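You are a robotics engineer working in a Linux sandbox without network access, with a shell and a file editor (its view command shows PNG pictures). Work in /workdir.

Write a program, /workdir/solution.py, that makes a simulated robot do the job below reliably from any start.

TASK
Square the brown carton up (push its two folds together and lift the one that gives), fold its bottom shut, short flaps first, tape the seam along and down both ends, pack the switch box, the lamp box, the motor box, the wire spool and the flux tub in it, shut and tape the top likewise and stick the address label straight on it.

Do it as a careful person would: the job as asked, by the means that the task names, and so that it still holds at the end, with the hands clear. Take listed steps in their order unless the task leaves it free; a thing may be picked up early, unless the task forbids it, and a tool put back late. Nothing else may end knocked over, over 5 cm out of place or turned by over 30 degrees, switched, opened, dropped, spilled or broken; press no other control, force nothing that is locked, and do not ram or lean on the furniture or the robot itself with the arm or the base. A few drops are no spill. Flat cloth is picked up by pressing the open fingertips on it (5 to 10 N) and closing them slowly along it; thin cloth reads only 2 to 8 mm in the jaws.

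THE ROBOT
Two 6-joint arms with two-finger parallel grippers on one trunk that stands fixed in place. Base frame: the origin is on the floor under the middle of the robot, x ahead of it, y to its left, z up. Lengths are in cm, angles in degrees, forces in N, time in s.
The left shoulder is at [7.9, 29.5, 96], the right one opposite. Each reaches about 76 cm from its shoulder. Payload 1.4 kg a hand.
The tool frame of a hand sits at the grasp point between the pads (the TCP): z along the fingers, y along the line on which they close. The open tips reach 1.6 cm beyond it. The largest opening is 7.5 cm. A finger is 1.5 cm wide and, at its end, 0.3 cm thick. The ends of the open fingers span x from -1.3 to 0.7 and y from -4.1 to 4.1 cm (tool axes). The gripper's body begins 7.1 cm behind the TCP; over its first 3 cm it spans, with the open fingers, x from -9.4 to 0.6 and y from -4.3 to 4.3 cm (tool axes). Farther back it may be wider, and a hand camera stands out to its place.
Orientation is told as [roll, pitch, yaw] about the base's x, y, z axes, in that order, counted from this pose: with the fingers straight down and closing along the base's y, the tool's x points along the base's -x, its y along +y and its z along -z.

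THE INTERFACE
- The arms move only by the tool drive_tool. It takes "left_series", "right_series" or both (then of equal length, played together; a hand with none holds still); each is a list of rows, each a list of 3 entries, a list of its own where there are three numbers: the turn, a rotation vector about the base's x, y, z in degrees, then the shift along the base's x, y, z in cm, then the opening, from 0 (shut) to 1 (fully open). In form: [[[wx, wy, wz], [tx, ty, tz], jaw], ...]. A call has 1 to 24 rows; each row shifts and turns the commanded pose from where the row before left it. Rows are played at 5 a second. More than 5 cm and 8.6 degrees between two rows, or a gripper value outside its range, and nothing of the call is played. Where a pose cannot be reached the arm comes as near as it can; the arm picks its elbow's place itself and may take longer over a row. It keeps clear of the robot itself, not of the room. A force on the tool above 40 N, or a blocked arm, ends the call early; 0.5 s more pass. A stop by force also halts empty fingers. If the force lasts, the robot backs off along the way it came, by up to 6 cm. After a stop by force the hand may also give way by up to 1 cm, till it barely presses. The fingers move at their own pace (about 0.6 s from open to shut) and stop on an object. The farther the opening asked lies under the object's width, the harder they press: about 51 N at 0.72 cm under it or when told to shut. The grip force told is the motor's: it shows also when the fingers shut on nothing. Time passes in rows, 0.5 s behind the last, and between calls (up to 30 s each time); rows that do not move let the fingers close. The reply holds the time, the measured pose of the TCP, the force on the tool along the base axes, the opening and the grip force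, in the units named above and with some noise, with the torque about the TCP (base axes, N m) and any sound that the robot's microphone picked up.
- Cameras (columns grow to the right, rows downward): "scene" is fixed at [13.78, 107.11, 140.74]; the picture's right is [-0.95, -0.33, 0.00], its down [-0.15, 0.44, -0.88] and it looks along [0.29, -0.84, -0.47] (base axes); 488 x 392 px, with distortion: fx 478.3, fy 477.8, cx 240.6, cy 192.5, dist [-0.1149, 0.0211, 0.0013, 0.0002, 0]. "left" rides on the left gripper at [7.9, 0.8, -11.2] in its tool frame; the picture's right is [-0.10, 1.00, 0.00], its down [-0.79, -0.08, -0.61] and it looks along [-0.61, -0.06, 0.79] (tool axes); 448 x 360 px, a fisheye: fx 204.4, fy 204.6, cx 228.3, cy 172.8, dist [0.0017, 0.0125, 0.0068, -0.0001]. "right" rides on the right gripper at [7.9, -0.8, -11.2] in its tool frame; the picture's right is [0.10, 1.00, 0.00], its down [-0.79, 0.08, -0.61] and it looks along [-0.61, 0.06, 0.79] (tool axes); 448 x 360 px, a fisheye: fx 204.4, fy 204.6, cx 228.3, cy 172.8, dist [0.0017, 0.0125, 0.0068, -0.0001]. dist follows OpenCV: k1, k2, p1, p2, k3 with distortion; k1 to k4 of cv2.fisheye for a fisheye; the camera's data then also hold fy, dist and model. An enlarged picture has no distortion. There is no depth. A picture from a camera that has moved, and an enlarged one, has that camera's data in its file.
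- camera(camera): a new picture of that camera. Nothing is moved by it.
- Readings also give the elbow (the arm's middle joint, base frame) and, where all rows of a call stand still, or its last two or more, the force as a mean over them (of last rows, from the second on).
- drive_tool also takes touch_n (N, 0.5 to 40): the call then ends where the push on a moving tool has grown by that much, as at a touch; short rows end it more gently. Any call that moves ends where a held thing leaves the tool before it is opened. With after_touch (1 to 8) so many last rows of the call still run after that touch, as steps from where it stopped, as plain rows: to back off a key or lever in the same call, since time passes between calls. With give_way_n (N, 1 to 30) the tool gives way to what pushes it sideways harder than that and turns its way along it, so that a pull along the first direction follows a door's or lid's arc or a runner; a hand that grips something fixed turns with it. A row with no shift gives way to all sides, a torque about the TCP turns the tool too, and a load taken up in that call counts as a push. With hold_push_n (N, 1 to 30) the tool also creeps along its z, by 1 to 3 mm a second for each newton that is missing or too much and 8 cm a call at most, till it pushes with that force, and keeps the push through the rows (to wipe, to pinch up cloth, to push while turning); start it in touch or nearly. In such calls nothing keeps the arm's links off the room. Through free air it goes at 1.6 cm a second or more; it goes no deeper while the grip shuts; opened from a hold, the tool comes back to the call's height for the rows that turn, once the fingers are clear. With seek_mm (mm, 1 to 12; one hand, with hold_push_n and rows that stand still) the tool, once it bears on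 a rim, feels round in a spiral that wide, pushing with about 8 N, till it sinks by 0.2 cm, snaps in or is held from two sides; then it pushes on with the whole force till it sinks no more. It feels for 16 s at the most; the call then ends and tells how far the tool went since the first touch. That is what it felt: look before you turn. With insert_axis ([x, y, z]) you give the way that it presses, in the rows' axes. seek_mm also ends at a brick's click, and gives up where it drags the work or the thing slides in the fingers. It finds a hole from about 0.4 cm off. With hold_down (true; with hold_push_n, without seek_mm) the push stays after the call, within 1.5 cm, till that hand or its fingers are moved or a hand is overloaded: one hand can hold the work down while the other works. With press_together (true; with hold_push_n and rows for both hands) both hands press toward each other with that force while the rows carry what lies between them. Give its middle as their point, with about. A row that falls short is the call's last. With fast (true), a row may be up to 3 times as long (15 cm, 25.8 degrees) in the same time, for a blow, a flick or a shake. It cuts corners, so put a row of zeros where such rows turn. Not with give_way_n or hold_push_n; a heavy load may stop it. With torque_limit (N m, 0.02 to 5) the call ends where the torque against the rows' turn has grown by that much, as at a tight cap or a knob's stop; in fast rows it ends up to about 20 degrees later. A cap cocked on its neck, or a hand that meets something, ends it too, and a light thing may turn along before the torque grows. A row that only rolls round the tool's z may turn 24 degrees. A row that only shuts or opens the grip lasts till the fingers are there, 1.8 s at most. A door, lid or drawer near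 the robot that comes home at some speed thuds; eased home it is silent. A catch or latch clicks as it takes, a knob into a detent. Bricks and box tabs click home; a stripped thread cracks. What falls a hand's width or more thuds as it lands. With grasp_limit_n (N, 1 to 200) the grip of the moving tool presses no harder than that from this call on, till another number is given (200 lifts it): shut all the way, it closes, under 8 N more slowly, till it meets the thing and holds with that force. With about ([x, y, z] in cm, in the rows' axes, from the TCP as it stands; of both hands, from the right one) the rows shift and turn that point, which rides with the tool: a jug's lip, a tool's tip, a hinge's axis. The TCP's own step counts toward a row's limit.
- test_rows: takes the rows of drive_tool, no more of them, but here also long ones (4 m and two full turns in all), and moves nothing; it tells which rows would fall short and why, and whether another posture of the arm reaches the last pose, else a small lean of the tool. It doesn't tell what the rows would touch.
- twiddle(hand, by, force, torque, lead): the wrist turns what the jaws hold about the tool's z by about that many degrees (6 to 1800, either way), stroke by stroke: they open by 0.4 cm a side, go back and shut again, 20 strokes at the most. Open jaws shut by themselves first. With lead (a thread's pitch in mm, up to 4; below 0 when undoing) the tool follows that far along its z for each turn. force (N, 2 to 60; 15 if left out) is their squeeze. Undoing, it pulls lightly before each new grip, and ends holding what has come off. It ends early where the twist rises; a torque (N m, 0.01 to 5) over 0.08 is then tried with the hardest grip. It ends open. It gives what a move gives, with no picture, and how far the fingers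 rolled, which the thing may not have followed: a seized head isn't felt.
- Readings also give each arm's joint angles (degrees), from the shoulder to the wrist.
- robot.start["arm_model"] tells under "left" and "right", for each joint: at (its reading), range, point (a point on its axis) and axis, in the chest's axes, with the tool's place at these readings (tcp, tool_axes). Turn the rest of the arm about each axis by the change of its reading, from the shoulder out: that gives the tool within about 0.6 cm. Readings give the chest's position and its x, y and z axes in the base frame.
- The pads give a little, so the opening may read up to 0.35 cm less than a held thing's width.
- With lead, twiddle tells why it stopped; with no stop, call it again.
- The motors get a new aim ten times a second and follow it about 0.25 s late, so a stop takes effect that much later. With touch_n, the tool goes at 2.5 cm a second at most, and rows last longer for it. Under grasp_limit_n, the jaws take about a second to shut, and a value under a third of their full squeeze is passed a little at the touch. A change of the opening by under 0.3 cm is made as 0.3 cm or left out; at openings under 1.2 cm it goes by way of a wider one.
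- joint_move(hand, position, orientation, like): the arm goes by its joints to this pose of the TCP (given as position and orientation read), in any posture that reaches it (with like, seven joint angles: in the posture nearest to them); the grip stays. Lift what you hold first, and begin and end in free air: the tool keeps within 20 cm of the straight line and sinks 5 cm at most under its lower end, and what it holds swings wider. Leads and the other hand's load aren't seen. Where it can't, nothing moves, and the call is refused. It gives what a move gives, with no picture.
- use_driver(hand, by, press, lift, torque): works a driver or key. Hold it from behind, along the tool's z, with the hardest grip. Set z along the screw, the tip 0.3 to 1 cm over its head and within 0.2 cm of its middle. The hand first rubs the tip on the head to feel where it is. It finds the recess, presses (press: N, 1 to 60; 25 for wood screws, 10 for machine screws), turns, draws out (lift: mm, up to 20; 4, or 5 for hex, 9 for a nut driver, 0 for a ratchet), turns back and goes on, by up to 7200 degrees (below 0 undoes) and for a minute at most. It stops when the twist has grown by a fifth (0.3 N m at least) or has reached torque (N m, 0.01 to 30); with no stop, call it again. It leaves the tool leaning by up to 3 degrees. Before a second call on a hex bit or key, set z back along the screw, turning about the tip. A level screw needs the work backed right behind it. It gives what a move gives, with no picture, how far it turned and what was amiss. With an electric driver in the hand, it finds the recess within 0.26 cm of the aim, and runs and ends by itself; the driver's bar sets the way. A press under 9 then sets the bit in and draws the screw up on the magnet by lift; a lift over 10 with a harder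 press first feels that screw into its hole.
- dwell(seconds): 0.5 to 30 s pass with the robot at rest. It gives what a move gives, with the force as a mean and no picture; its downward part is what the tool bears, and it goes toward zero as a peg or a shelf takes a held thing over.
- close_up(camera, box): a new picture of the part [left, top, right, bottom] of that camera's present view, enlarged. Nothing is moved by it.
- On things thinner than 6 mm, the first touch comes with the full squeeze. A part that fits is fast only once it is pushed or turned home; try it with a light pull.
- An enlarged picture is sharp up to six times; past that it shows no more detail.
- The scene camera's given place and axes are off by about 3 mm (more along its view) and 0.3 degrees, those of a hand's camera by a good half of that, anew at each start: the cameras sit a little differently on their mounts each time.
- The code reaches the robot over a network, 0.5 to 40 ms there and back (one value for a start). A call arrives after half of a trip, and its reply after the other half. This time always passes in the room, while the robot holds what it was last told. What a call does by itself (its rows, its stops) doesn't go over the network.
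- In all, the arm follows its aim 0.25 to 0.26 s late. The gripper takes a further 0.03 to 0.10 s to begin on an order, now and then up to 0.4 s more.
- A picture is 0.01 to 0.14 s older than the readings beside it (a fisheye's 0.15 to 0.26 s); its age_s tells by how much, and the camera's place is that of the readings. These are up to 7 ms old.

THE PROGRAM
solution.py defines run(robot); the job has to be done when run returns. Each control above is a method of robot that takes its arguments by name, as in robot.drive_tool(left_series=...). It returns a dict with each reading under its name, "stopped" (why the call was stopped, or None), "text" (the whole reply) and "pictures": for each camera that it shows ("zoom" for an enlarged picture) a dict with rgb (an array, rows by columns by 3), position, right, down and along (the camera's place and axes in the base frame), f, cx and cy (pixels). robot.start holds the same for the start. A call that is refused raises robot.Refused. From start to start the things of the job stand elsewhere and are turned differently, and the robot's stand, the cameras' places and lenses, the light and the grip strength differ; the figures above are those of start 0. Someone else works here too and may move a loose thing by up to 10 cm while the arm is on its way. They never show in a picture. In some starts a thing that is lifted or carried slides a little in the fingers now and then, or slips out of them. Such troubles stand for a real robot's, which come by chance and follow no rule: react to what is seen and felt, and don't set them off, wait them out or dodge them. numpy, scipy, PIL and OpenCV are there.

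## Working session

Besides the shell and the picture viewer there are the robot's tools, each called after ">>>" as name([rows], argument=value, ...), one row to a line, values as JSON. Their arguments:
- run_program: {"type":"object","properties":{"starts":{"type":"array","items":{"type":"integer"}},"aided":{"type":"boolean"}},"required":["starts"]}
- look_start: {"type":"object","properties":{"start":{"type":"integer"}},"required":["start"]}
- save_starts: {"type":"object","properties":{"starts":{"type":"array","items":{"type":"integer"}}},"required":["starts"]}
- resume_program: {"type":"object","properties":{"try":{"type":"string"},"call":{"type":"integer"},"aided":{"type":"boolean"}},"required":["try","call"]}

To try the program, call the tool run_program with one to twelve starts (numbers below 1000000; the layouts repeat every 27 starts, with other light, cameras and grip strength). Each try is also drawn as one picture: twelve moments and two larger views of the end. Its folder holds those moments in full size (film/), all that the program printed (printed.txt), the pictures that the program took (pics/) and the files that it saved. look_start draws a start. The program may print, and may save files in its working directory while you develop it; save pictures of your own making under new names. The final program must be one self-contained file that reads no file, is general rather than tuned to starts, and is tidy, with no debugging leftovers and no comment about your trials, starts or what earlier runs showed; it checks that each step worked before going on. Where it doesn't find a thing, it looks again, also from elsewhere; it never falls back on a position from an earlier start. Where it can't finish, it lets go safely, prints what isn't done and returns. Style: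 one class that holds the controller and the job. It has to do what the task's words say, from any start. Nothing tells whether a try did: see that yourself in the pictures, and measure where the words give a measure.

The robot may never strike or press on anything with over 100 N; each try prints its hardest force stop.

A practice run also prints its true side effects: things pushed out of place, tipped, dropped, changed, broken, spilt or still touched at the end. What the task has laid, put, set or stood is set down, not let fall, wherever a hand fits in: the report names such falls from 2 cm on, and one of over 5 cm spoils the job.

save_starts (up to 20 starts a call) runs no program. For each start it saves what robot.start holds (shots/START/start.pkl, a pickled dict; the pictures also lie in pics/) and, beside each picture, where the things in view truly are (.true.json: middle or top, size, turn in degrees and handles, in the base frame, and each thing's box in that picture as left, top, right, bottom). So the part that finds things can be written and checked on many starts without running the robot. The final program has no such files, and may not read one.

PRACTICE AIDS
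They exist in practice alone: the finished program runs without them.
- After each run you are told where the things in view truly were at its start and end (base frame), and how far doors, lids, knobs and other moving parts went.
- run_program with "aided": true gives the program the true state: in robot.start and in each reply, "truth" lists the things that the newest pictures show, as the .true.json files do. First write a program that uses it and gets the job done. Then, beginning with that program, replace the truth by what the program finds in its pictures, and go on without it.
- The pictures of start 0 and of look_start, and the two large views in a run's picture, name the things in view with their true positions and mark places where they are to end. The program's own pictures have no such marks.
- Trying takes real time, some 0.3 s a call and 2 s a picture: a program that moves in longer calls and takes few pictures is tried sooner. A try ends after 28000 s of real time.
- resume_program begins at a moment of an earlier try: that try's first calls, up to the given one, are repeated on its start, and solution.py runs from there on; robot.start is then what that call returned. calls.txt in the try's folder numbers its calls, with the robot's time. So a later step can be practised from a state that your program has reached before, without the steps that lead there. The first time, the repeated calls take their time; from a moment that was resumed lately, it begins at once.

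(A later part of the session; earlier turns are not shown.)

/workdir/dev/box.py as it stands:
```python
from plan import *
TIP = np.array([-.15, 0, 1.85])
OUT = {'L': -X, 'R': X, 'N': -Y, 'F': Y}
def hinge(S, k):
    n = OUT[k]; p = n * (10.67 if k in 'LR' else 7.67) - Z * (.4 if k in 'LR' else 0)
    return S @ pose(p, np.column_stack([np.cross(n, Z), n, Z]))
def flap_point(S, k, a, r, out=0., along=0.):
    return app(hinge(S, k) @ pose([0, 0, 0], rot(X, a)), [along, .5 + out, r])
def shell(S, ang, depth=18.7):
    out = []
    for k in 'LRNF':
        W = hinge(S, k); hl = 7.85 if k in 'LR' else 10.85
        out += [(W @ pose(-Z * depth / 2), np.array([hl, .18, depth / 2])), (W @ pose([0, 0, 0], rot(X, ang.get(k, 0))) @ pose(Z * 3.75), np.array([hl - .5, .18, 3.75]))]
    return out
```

```bash
cd /workdir; cat solution.py; cat dev/job.py; ls runs | tail -5
```

```text
import sys; sys.path.insert(0,'/workdir/dev')
from job import *
def run(robot):
    b=TBot(robot,1); S=b.memo['S']
    roll_to(b,12,-1,-20,-8,2); print(b.now['text'][:1500].split('truth')[0][-500:])
    roll_to(b,12,1,-20,-6,2); roll_to(b,11,2,-20,-3,2); b.see(S[:3,3]+Z*3,35)
    roll_to(b,9,1.6,-20,-2,0); roll_to(b,7,1.4,-20,-2,-6); roll_to(b,4,1.4,-20,-2,-8); b.see(S[:3,3]+Z*3,35); roll_to(b,2,1.4,-20,-2,-8); b.see(S[:3,3]+Z*3,35); report(b)
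    print([k for k in b.truth if 'carton' not in k])
from tbot import *
def parts(b): return {t['name'].replace('brown carton','').strip(): t for t in b.now.get('truth', []) if t['name'].startswith('brown carton')}
def shear(b):
    w = [180 - v['now'] if 'back' in k else v['now'] for k, v in parts(b).items() if k.endswith('wall')]
    return w[0] if w else 90.0
def carton(b):
    """true pose of the wall box: x to the right wall, y to the front wall, z to the top"""
    t = parts(b); th = np.radians(shear(b)); A = []; B = []; s = np.array([np.cos(th), -np.sin(th), 0]) * 7.5
    mid = {'front': -s + Y * .17, 'back': s - Y * .17, 'left': -X * 10.67, 'right': X * 10.67}
    for k, v in t.items():
        w = k.split()
        if k == '': A.append(mid['front']); B.append(v['centre'])
        elif k.endswith('wall'):
            A.append(mid[w[0]]); B.append(v['centre'])
        elif k.endswith('flap'):
            A.append(mid[w[0]] + Z * (5.6 if w[0] in ('front', 'back') else 5.2) * (1 if w[1] == 'top' else -1)); B.append(v['pivot'])
    A = np.array(A); B = np.array(B); R = Rot.align_vectors(B - B.mean(0), A - A.mean(0))[0].as_matrix()
    T = pose(B.mean(0) - R @ A.mean(0), R); e = np.abs(app(T, A) - B).max()
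    if e > .3 or len(A) < 4: print('carton fit', len(A), e)
    return T
def report(b, tag=''):
    try:
        C = carton(b); s = '%s x%s z%s' % (C[:3, 3].round(1), C[:3, 0].round(2), C[:3, 2].round(2))
    except Exception as e: s = '?'
    print('#%d' % b.n, tag, s, 'w%.0f' % shear(b), ' '.join('%s=%.0f' % (''.join(w[0] for w in k.split()[:2]), v['now']) for k, v in sorted(parts(b).items()) if k.endswith('flap')), b.now['stopped'] or '', *sounds(b))
TIP = np.array([-.15, 0, 1.85])
def side_pose(h, p, al, phi, yaw):
    sg = SIDE[h]; a = np.radians(al); z = np.array([0, -sg * np.sin(a), -np.cos(a)]); x = np.array([0, -sg * np.cos(a), np.sin(a)])
    return tip(p, rot(Z, yaw) @ rot(Y, phi) @ np.column_stack([x, np.cross(z, x), z]), (.3, 0, 1.85))
def tumble(b, goal, F=6, up=1.0):
    C = carton(b); ax = C[:3, 0] * np.sign(C[1, 0]); yaw = np.degrees(np.arctan2(ax[1], ax[0])) - 90; c = C[:3, 3]
    def low(R): return max(np.abs(R[2, 1]) * 7.85 + np.abs(R[2, 2]) * e for e in [5.95 if (closed and R[2, 2] > 0) else 13.1])
    closed = all(v['now'] > 70 for k, v in parts(b).items() if 'bottom' in k)
    def hands(s, gap, f, lift=0):
        yw = yaw * (1 - s); R = rot(Z, yw) @ rot(Y, 90 * s) @ rot(Z, -yaw); Rc = R @ C[:3, :3]
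        p = np.r_[c[:2] * (1 - s) + np.array(goal) * s, 74 + low(Rc) + lift] + R @ Z * up; a = R @ ax
        L = side_pose('left', p + a * (10.85 + gap), 48, -62 + 90 * s, yw)
        Rr = tip(p - a * (10.85 + gap), rot(Z, yw) @ rot(Y, -50 + 55 * s) @ rpy(40, 0, 0), TIP)
        return loaded('left', L, -a * f, p + a * 10.85), loaded('right', Rr, a * f, p - a * 10.85)
    def go(*ks, **kw):
        w = [hands(*k) for k in ks]; b.mv(left=[a for a, _ in w], right=[a for _, a in w], verbose=False, **kw)
    L, R = hands(0, 3, 0); b.sw(left=shifted(L, [0, 3, 8]), right=shifted(R, [0, -3, 8]), jaws={'left': .85, 'right': 0}, verbose=False)
    go((0, 2.5, 0)); report(b, 'beside')
    go((0, 0, 0), (0, 0, F), step=1, hold=1); report(b, 'squeezed'); b.show()
    go(*[(s, 0, F, 1.2) for s in np.linspace(0, .5, 7)], step=1.5, turn=4); report(b, 'half'); b.see(c, 55)
    go(*[(s, 0, F, 1.2) for s in np.linspace(.5, 1, 7)[1:]], step=1.5, turn=4); report(b, 'turned')
    go((1, 0, F, -.5), step=.7, hold=1); report(b, 'down'); b.show()
    go((1, 0, 0, -.3), (1, 3, 0), step=1); report(b, 'free')
    L, R = hands(1, 5, 0); b.mv(left=shifted(L, [-3, 0, 6]), right=shifted(R, [-3, 0, 6]), verbose=False)
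def pivot(b, at, way, F=7, roll=58, loud=True):
    """squeeze the short walls at (forward, up) from the middle; way: list of (dx, z, pitch)"""
    C = carton(b); ax = C[:3, 0] * np.sign(C[1, 0]); yaw = np.degrees(np.arctan2(ax[1], ax[0])) - 90; c = C[:3, 3]; f = rot(Z, yaw) @ X
    p0 = c + f * at[0] + Z * at[1]
    def hands(p, pitch, gap, F):
        out = []
        for h in H:
            sg = SIDE[h]; q = p + ax * sg * (10.85 + gap)
            out.append(loaded(h, tip(q, rot(Z, yaw) @ rot(Y, pitch) @ rpy(-sg * roll, 0, 0), TIP), -sg * ax * F + Z * .5 * (F > 0), q))
        return out
    def go(*ks, **kw):
        w = [hands(*k) for k in ks]; b.mv(left=[a for a, _ in w], right=[a for _, a in w], verbose=False, **kw)
    def tell(tag):
        report(b, tag)
        if loud: print('      tips', *[app(inv(carton(b)), app(b.tat(h), TIP)).round(1) for h in H])
    pt = way[0][2]; L, R = hands(p0, pt, 3, 0); b.sw(left=shifted(L, [0, 0, 8]), right=shifted(R, [0, 0, 8]), jaws={'left': 0, 'right': 0}, verbose=False)
    go((p0, pt, 2.5, 0)); go((p0, pt, 0, 0), (p0, pt, 0, F), step=1); tell('squeezed')
    for dx, z, pt in way:
        p = np.r_[(p0 + f * dx)[:2], 74 + z]; go((p, pt, 0, F), step=1.2, turn=4); tell('%.0f %.1f' % (dx, z))
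    go((p, pt, 0, 0), (p, pt, 3, 0), step=1); tell('free')
    go((p + Z * 5 - f * 3, pt - 10, 7, 0))
def stand(b, goal, yaw1=45, length=13.1):
    """pinch the upper long flap of the lying carton and stand it up"""
    C = carton(b); ax = C[:3, 0] * np.sign(C[1, 0]); yaw = np.degrees(np.arctan2(ax[1], ax[0])) - 90; c = C[:3, 3]
    K = pose([c[0], c[1], 74 + 7.85], rot(Z, yaw)); R = tool(rot(Z, -28) @ X, Z); P = np.array([-11, -1, 7.67])
    g = lambda dn, back=0: pose(P - rot(Y, dn) @ X * back, rot(Y, dn) @ R)
    transit(b, 'right', pose([34, -24, 96], rpy(0, -20, 0))); transit(b, 'left', K @ g(22, 6), jaw=.7)
    b.mv(left=K @ g(22), step=1.5, verbose=False); report(b, 'at flap'); b.show(hands=['left']); b.grip('left', 0); report(b, 'pinched')
    def at(s, lift):
        Rr = rot(Z, yaw + (yaw1 - yaw) * s) @ rot(Y, 90 * s); z = 74 + 7.85 * np.cos(np.radians(90 * s)) + length * np.sin(np.radians(90 * s)) + lift
        return pose(np.r_[c[:2] + (np.array(goal) - c[:2]) * s, z], Rr) @ g(22 * (1 - s))
    for a in (0, .33, .66):
        b.mv(left=[at(s, 3 * s) for s in np.linspace(a, a + .34, 5)[1:]], verbose=False); report(b, 'lift %.1f' % a)
    b.see([goal[0], goal[1], 88], 55)
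    b.mv(left=at(1, 0), step=.7, hold=1); report(b, 'down'); b.grip('left', .7, verbose=False); report(b, 'open')
    T = b.tcmd('left'); b.mv(left=shifted(T, -T[:3, 2] * 6), verbose=False); report(b, 'off')
from plan import *
def plates(b):
    """boxes of the carton's walls and flaps, from the truth"""
    C = carton(b); t = parts(b); th = np.radians(shear(b)); s = np.array([np.cos(th), -np.sin(th), 0]); out = []
    for name, mid, along, hl in (('front', -s * 7.67, X, 10.85), ('back', s * 7.67, -X, 10.85), ('left', -X * 10.67, -s, 7.85), ('right', X * 10.67, s, 7.85)):
        n = np.cross(Z, along); W = C @ pose(mid, np.column_stack([along, n, Z])); out.append((W, np.array([hl, .18, 5.6])))
        for end, e in (('top', 1), ('bottom', -1)):
            k = '%s %s flap' % (name, end); a = b.truth.get('brown carton ' + k, {}).get('now', 0)
            out.append((W @ pose(Z * e * (5.6 if hl > 10 else 5.2), rot(X, e * a)) @ pose(Z * e * 3.75), np.array([hl - .6, .18, 3.75])))
    return out
def scene_boxes(b):
    out = list(FIXED)
    for n, up in (('order tray', 4.3), ('blue tape gun', 5.9), ('label feeder', 7.6)):
        if n in b.truth and not (n == 'blue tape gun' and getattr(b, 'gun', None) is not None):
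            t = b.truth[n]; out.append((pose([t['centre'][0], t['centre'][1], 74], rot(Z, t['yaw'])), np.array([t['size'][0] / 2, t['size'][1] / 2, up])))
    return out
GUN_BALLS = np.array([(x, -1.85, 0, 1.8) for x in (-14, -11, -8, -5, -2)] + [(3.6 + 2.4 * np.cos(a), .95 + 2.4 * np.sin(a), z, 3) for a in np.arange(6) * 1.047 for z in (0,)] + [(x, y, z, 1.4) for x, y in ((14.1, -5), (12.5, -3.3), (10, -3.5)) for z in (-1.6, 1.4)])
def my_balls(b, h):
    B = hand_balls(h, b.jaw[h] * 7.5)
    if h == 'right' and getattr(b, 'gun', None) is not None: B = np.vstack([B, np.c_[app(inv(b.gun), GUN_BALLS[:, :3]), GUN_BALLS[:, 3]]])
    return B
def gap_of(b, h, boxes=None):
    o = H[1 - H.index(h)]; other = hull(o, ik(o, b.tat(o))[0], my_balls(b, o)); boxes = scene_boxes(b) + (plates(b) if boxes is None else boxes); B = my_balls(b, h)
    return lambda Q: gaps(h, Q, B, boxes, other)
def transit(b, h, T, jaw=None, boxes=None, wrap=None):
    if jaw is not None: b.jaw[h] = jaw
    a = ik(h, b.tat(h))[0]; q, m = ik(h, T); gap = gap_of(b, h, boxes); t0 = time.time()
    way = route(h, a, q, gap) if m > 0 else None
    if way is None: raise RuntimeError('no route %s margin %.0f q %s gaps %s' % (h, m, q.round(0), gap(np.array([a, q]))))
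    poses = [chain(h, p + (r - p) * s)[1] for p, r in zip(way, way[1:]) for s in np.linspace(0, 1, int(np.abs(r - p).max() / 4) + 2)[1:]]
    b.mv(**{h: [wrap(P) for P in poses] if wrap else poses}, step=4.5, turn=8, verbose=False)
    if len(way) > 2: print('   route', h, len(way), '%.1fs' % (time.time() - t0))
def rim(b):
    """frame at the middle of the upper rim: x along the seam to the right end, z up; the names of the flaps at -x, +x, -y, +y; their hinge frames"""
    C = carton(b); e = np.sign(C[2, 2]); x = C[:3, 0] * np.sign(C[0, 0] - C[1, 0]); x = unit(x * [1, 1, 0]); S = pose(C[:3, 3] + Z * 5.6, np.column_stack([x, np.cross(Z, x), Z]))
    th = np.radians(shear(b)); s = np.array([np.cos(th), -np.sin(th), 0]); F = {}
    for name, mid, along in (('front', -s * 7.67, X), ('back', s * 7.67, -X), ('left', -X * 10.67, -s), ('right', X * 10.67, s)):
        p = app(C, mid) + Z * (5.6 if name in ('front', 'back') else 5.2); n = C[:3, :3] @ np.cross(Z, along); n = unit(n * np.sign(n @ (p - C[:3, 3])) * [1, 1, 0]); l = app(inv(S), p)
        key = ('L' if l[0] < 0 else 'R') if name in ('left', 'right') else ('N' if l[1] < 0 else 'F')
        F[key] = ('brown carton %s %s flap' % (name, 'top' if e > 0 else 'bottom'), p - n * .17, n)
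    return S, F
def on_flap(F, a, r, out=0.):
    t = np.radians(a); _, p, n = F
    return p + r * (Z * np.cos(t) - n * np.sin(t)) + (.35 + out) * (n * np.cos(t) + Z * np.sin(t))
def with_angles(b, **kw):
    """boxes of the carton with these flaps at these angles, a little further in"""
    S, F = rim(b); keep = {k: b.truth.get(F[k][0], {}) for k in kw}
    for k, a in kw.items(): b.truth[F[k][0]] = {'now': a}
    out = plates(b)
    for k in kw: b.truth[F[k][0]] = keep[k]
    return out
def free_gap(b, h, boxes, w=0, other=False):
    B = hand_balls(h, w); B = B[B[:, 2] < 0]; boxes = scene_boxes(b) + boxes; o = H[1 - H.index(h)]
    O = hull(o, ik(o, b.tat(o))[0], my_balls(b, o)) if other else None
    return lambda Q: gaps(h, Q, B, boxes, O)
def fold_pair(b, keys, upto, r=6.0, steps=(20, 40, 60)):
    S, F = rim(b); R = {}
    for h, k in zip(H, keys):
        an = [0, upto / 2, upto]; n = F[k][2]
        R[h] = choose(h, [on_flap(F[k], a, r, 2 * (a == 0)) for a in an], [free_gap(b, h, with_angles(b, **{j: a + 12 for j in keys})) for a in an], like=lambda Rs: -3 * np.abs(Rs[:, :, 2] @ n + .45))
    for h, k in zip(H, keys): transit(b, h, tip(on_flap(F[k], 0, r, 2.5), R[h], TIP), jaw=0)
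    def go(an):
        b.mv(**{h: [tip(on_flap(F[k], a, r, .3), R[h], TIP) for a in an] for h, k in zip(H, keys)}, step=1, verbose=False)
    a0 = 0
    for a in list(steps) + [upto]:
        go(np.linspace(a0, a, 3)); a0 = a; report(b, 'fold %d' % a); print('      ', *[b.F(h) for h in H], *[(app(b.tat(h), TIP) - on_flap(F[k], a, r, .3)).round(1) for h, k in zip(H, keys)])
    b.see(S[:3, 3], 45)
    go(np.linspace(upto, 20, 8)); report(b, 'back')
    b.mv(**{h: shifted(b.tcmd(h), F[k][2] * 4 + Z * 2) for h, k in zip(H, keys)}, verbose=False); report(b, 'off')
def fold_one(b, h, k, steps, r=6.0, rs=None, lean=-.3):
    S, F = rim(b); n = F[k][2]; upto = steps[-1]; an = [0, upto / 2, upto]
    R = choose(h, [on_flap(F[k], a, r, 2 * (a == 0)) for a in an], [free_gap(b, h, with_angles(b, **{k: a + 12}), other=True) for a in an], like=lambda Rs: -2 * np.abs(Rs[:, :, 2] @ n - lean))
    transit(b, h, tip(on_flap(F[k], 0, r, 2.5), R, TIP), jaw=0)
    def go(an):
        b.mv(**{h: [tip(on_flap(F[k], a, r, 0), R, TIP) for a in an]}, step=1, verbose=False)
    a0 = 0
    for a in steps:
        go(np.linspace(a0, a, 3)); a0 = a; report(b, 'fold %d' % a); print('      ', b.F(h), (app(b.tat(h), TIP) - on_flap(F[k], a, r, 0)).round(1))
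    b.see(S[:3, 3], 45)
    go(np.linspace(upto, 60, 5)); report(b, 'back')
    b.mv(**{h: shifted(b.tcmd(h), -R[:, 2] * 4 + Z * 4)}, verbose=False); report(b, 'off'); b.see(S[:3, 3], 45); report(b, 'off')
def lean_pose(n, lam, side=0):
    """fingers pointing inward and down, flare inward"""
    l = np.radians(lam); z = -n * np.sin(l) - Z * np.cos(l); x = n * np.cos(l) - Z * np.sin(l)
    return rot(n, side) @ np.column_stack([x, np.cross(z, x), z])
def flap_normal(F, a):
    t = np.radians(a); return F[2] * np.cos(t) + Z * np.sin(t)
def fold_both(b, keys, Rs, steps, r=6.0, f=2.5):
    S, F = rim(b); RR = dict(zip(H, Rs)); R = lambda h, a: blend(pose(Z, RR[h][0]), pose(Z, RR[h][1]), np.clip((a - 30) / 60, 0, 1))[:3, :3]
    for h, k in zip(H, keys):
        print(h, [(round(float(gap_of(b, h, with_angles(b, **{k: a + 15}))(ik(h, tip(on_flap(F[k], a, r, 1), R(h, a), TIP))[0])), 1), round(ik(h, tip(on_flap(F[k], a, r), R(h, a), TIP))[1])) for a in (0, 45, 90, 110)])
    for h, k in zip(H, keys): transit(b, h, tip(on_flap(F[k], 0, r, 2), R(h, 0), TIP), jaw=0)
    def go(an, f):
        b.mv(**{h: [loaded(h, tip(on_flap(F[k], a, r), R(h, a), TIP), -f * flap_normal(F[k], a), on_flap(F[k], a, r)) for a in an] for h, k in zip(H, keys)}, step=1, verbose=False)
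    a0 = 0; go([0], 0); report(b, 'touch')
    for a in steps:
        go(np.linspace(a0, a, 3), f); a0 = a; report(b, 'fold %d' % a); print('      ', *[b.F(h) for h in H], *[(app(b.tat(h), TIP) - on_flap(F[k], a, r)).round(1) for h, k in zip(H, keys)])
    b.see(S[:3, 3], 45)
    go(np.linspace(a0, 60, 5), 0); report(b, 'back')
    b.mv(**{h: shifted(b.tcmd(h), -R(h, 0)[:, 2] * 5) for h, k in zip(H, keys)}, verbose=False); report(b, 'off'); b.see(S[:3, 3], 45); report(b, 'off')
def zx(z, x):
    z = unit(z); y = unit(np.cross(z, x)); return np.column_stack([np.cross(y, z), y, z])
import box
from box import hinge, flap_point, shell
def turned(R0, R1, s): return rmat(np.clip(s, 0, 1) * rvec(R1 @ R0.T)) @ R0
def tip_at(b, h): return app(b.tat(h), TIP)
def fold(b, S, spec, angles_, r=6.2, f=2., most=7., say=True):
    """spec: hand -> (flap, along, orientation(a))"""
    bias = {h: np.array([0, -f, 0.]) for h in spec}; a0 = angles_[0]
    for a in angles_[1:]:
        def at(h, a):
            k, along, R = spec[h]; p = flap_point(S, k, a, r, 0, along); W = hinge(S, k)[:3, :3] @ rot(X, a)
            return loaded(h, tip(p, R(a), TIP), W @ bias[h], p)
        b.mv(**{h: [at(h, x) for x in np.linspace(a0, a, 3)[1:]] for h in spec}, step=1, verbose=False); a0 = a; txt = ''
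        for h, (k, along, R) in spec.items():
            e = (hinge(S, k)[:3, :3] @ rot(X, a)).T @ (flap_point(S, k, a, r, 0, along) - tip_at(b, h))
            bias[h] = np.clip(bias[h] + 1.6 * e, [-3, -most, -3], [3, 1, 3]); txt += ' %s e%s f%s' % (h[0], e.round(1), bias[h].round(1))
        if say: report(b, 'fold %d' % a); print('       ', txt)
def ready(b, S, spec, a=0, r=6.2, out=2):
    for h, (k, along, R) in spec.items(): transit(b, h, tip(flap_point(S, k, a, r, out, along), R(a), TIP), jaw=0)
def keyed(S, keys, zxs):
    K = [S[:3, :3] @ zx(*k) for k in zxs]
    def R(a):
        s = np.interp(a, keys, range(len(keys))); i = min(int(s), len(keys) - 2); return turned(K[i], K[i + 1], s - i)
    return R
SHORT = {'left': [([0.73, 0.08, -0.67], [-0.68, -0.01, -0.74]), ([0.63, -0.02, -0.77], [-0.77, 0.01, -0.63]), ([0.12, -0.18, -0.98], [-0.99, 0.1, -0.14])],
         'right': [([-0.17, 0.62, -0.77], [0.08, -0.8, -0.6]), ([-0.45, 0.45, -0.77], [0.1, -0.86, -0.5]), ([-0.05, 0.28, -0.95], [0.83, -0.5, -0.2])]}
def fold2(b, S, spec, seq, r=5.8, f=2., most=7., say=True):
    """spec: hand -> (flap, along, orientation(a)); seq: pairs of angles"""
    bias = {h: np.array([0, -f, 0.]) for h in spec}
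    for p0, p1 in zip(seq, seq[1:]):
        def at(h, a):
            k, along, R = spec[h]; p = flap_point(S, k, a, r, 0, along); W = hinge(S, k)[:3, :3] @ rot(X, a)
            return loaded(h, tip(p, R(a), TIP), W @ bias[h], p)
        b.mv(**{h: [at(h, x) for x in np.linspace(a0, a, 4)[1:]] for h, a0, a in zip(spec, p0, p1)}, step=1, verbose=False); txt = ''
        for (h, (k, along, R)), a in zip(spec.items(), p1):
            e = (hinge(S, k)[:3, :3] @ rot(X, a)).T @ (flap_point(S, k, a, r, 0, along) - tip_at(b, h))
            bias[h] = np.clip(bias[h] + 1.6 * e, [-3, -most, -3], [3, 0, 3]); txt += ' %s e%s f%s' % (h[0], e.round(1), bias[h].round(1))
        if say: report(b, 'fold %s' % (p1,)); print('       ', txt)
def take_gun(b, g):
    G = gun_pose(b); T = G @ g
    transit(b, 'right', shifted(T, [0, 0, 8]), jaw=.7); b.mv(right=T, step=1.5, verbose=False); settle(b, 'right', T)
    b.grip('right', 0, verbose=False); b.gun = inv(G) @ b.tat('right')
    b.mv(right=gun_cmd(shifted(G, [0, 0, 7]), b.gun), step=1.5, verbose=False)
def put_gun(b, G):
    g = b.gun; b.mv(right=gun_cmd(shifted(G, [0, 0, 7]), g), verbose=False); b.mv(right=G @ g, step=1, verbose=False); b.grip('right', .7, verbose=False); b.gun = None; b.rel('right', [0, 0, 8], verbose=False)
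def tape_way(S, down=5.5, b0=-25, b1=58, half=10.85, top=.2):
    """roller places, the face normal and the lean along the seam, from the right end to the left"""
    out = []; e = S[:3, 0]; P = lambda x, z: app(S, [x, 0, z + top])
    for z in np.linspace(-down, 0, 4): out.append((P(half + 1.2, z), e, b0))
    for a in (30, 60): t = np.radians(a); out.append((P(half + 1.2 * np.cos(t), 1.2 * np.sin(t)), e * np.cos(t) + Z * np.sin(t), b0))
    for x in np.linspace(half, -half, 12): out.append((P(x, 1.2), Z, np.interp(-x, [-6, half - 1], [b0, b1])))
    for a in (30, 60): t = np.radians(a); out.append((P(-half - 1.2 * np.sin(t), 1.2 * np.cos(t)), -e * np.sin(t) + Z * np.cos(t), b1))
    for z in np.linspace(0, -down, 4): out.append((P(-half - 1.2, z), -e, b1))
    return out
def hold_pose(S, x, z, lam=35): return tip(app(S, [x, 0, z]), lean_pose(-S[:3, 0], lam), TIP)
def hold_down(b, S, x=-7.5, f=13):
    transit(b, 'left', hold_pose(S, x, 7.5), jaw=.8)
    for z, w, ff in ((4.3, .8, 0), (2.5, .65, f * .4), (1, .5, f * .8), (.2, .42, f), (.2, .42, f)):
        T = hold_pose(S, x, z); b.mv(left=loaded('left', T, -Z * ff, app(T, TIP)), jaws={'left': w}, step=1, verbose=False); report(b, 'hold'); print('     ', app(inv(S), tip_at(b, 'left')), b.F('left'))
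def roller_at(b): return app(b.tat('right') @ inv(b.gun), ROLLER)
def roll_to(b, x, z, be, fx=0, fz=0, step=.8, y=0):
    S = b.memo['S']; p = app(S, [x, y, z]); f = S[:3, :3] @ [fx, 0, fz]
    b.mv(right=gun_cmd(gun_at(p, -S[:3, 0], Z, be), b.gun, f), step=step, turn=4, verbose=False)
    G = inv(S) @ b.tat('right') @ inv(b.gun)
    print('#%d' % b.n, (x, z, be, fx, fz), app(G, ROLLER).round(1), 'be %.0f' % np.degrees(np.arctan2(G[0, 0], -G[2, 0])), 'ax', G[:3, 2].round(2), b.F('right'), b.now['stopped'] or '', *sounds(b))
046_start1
047_start1
048_start1
049_start1
050_start1
```

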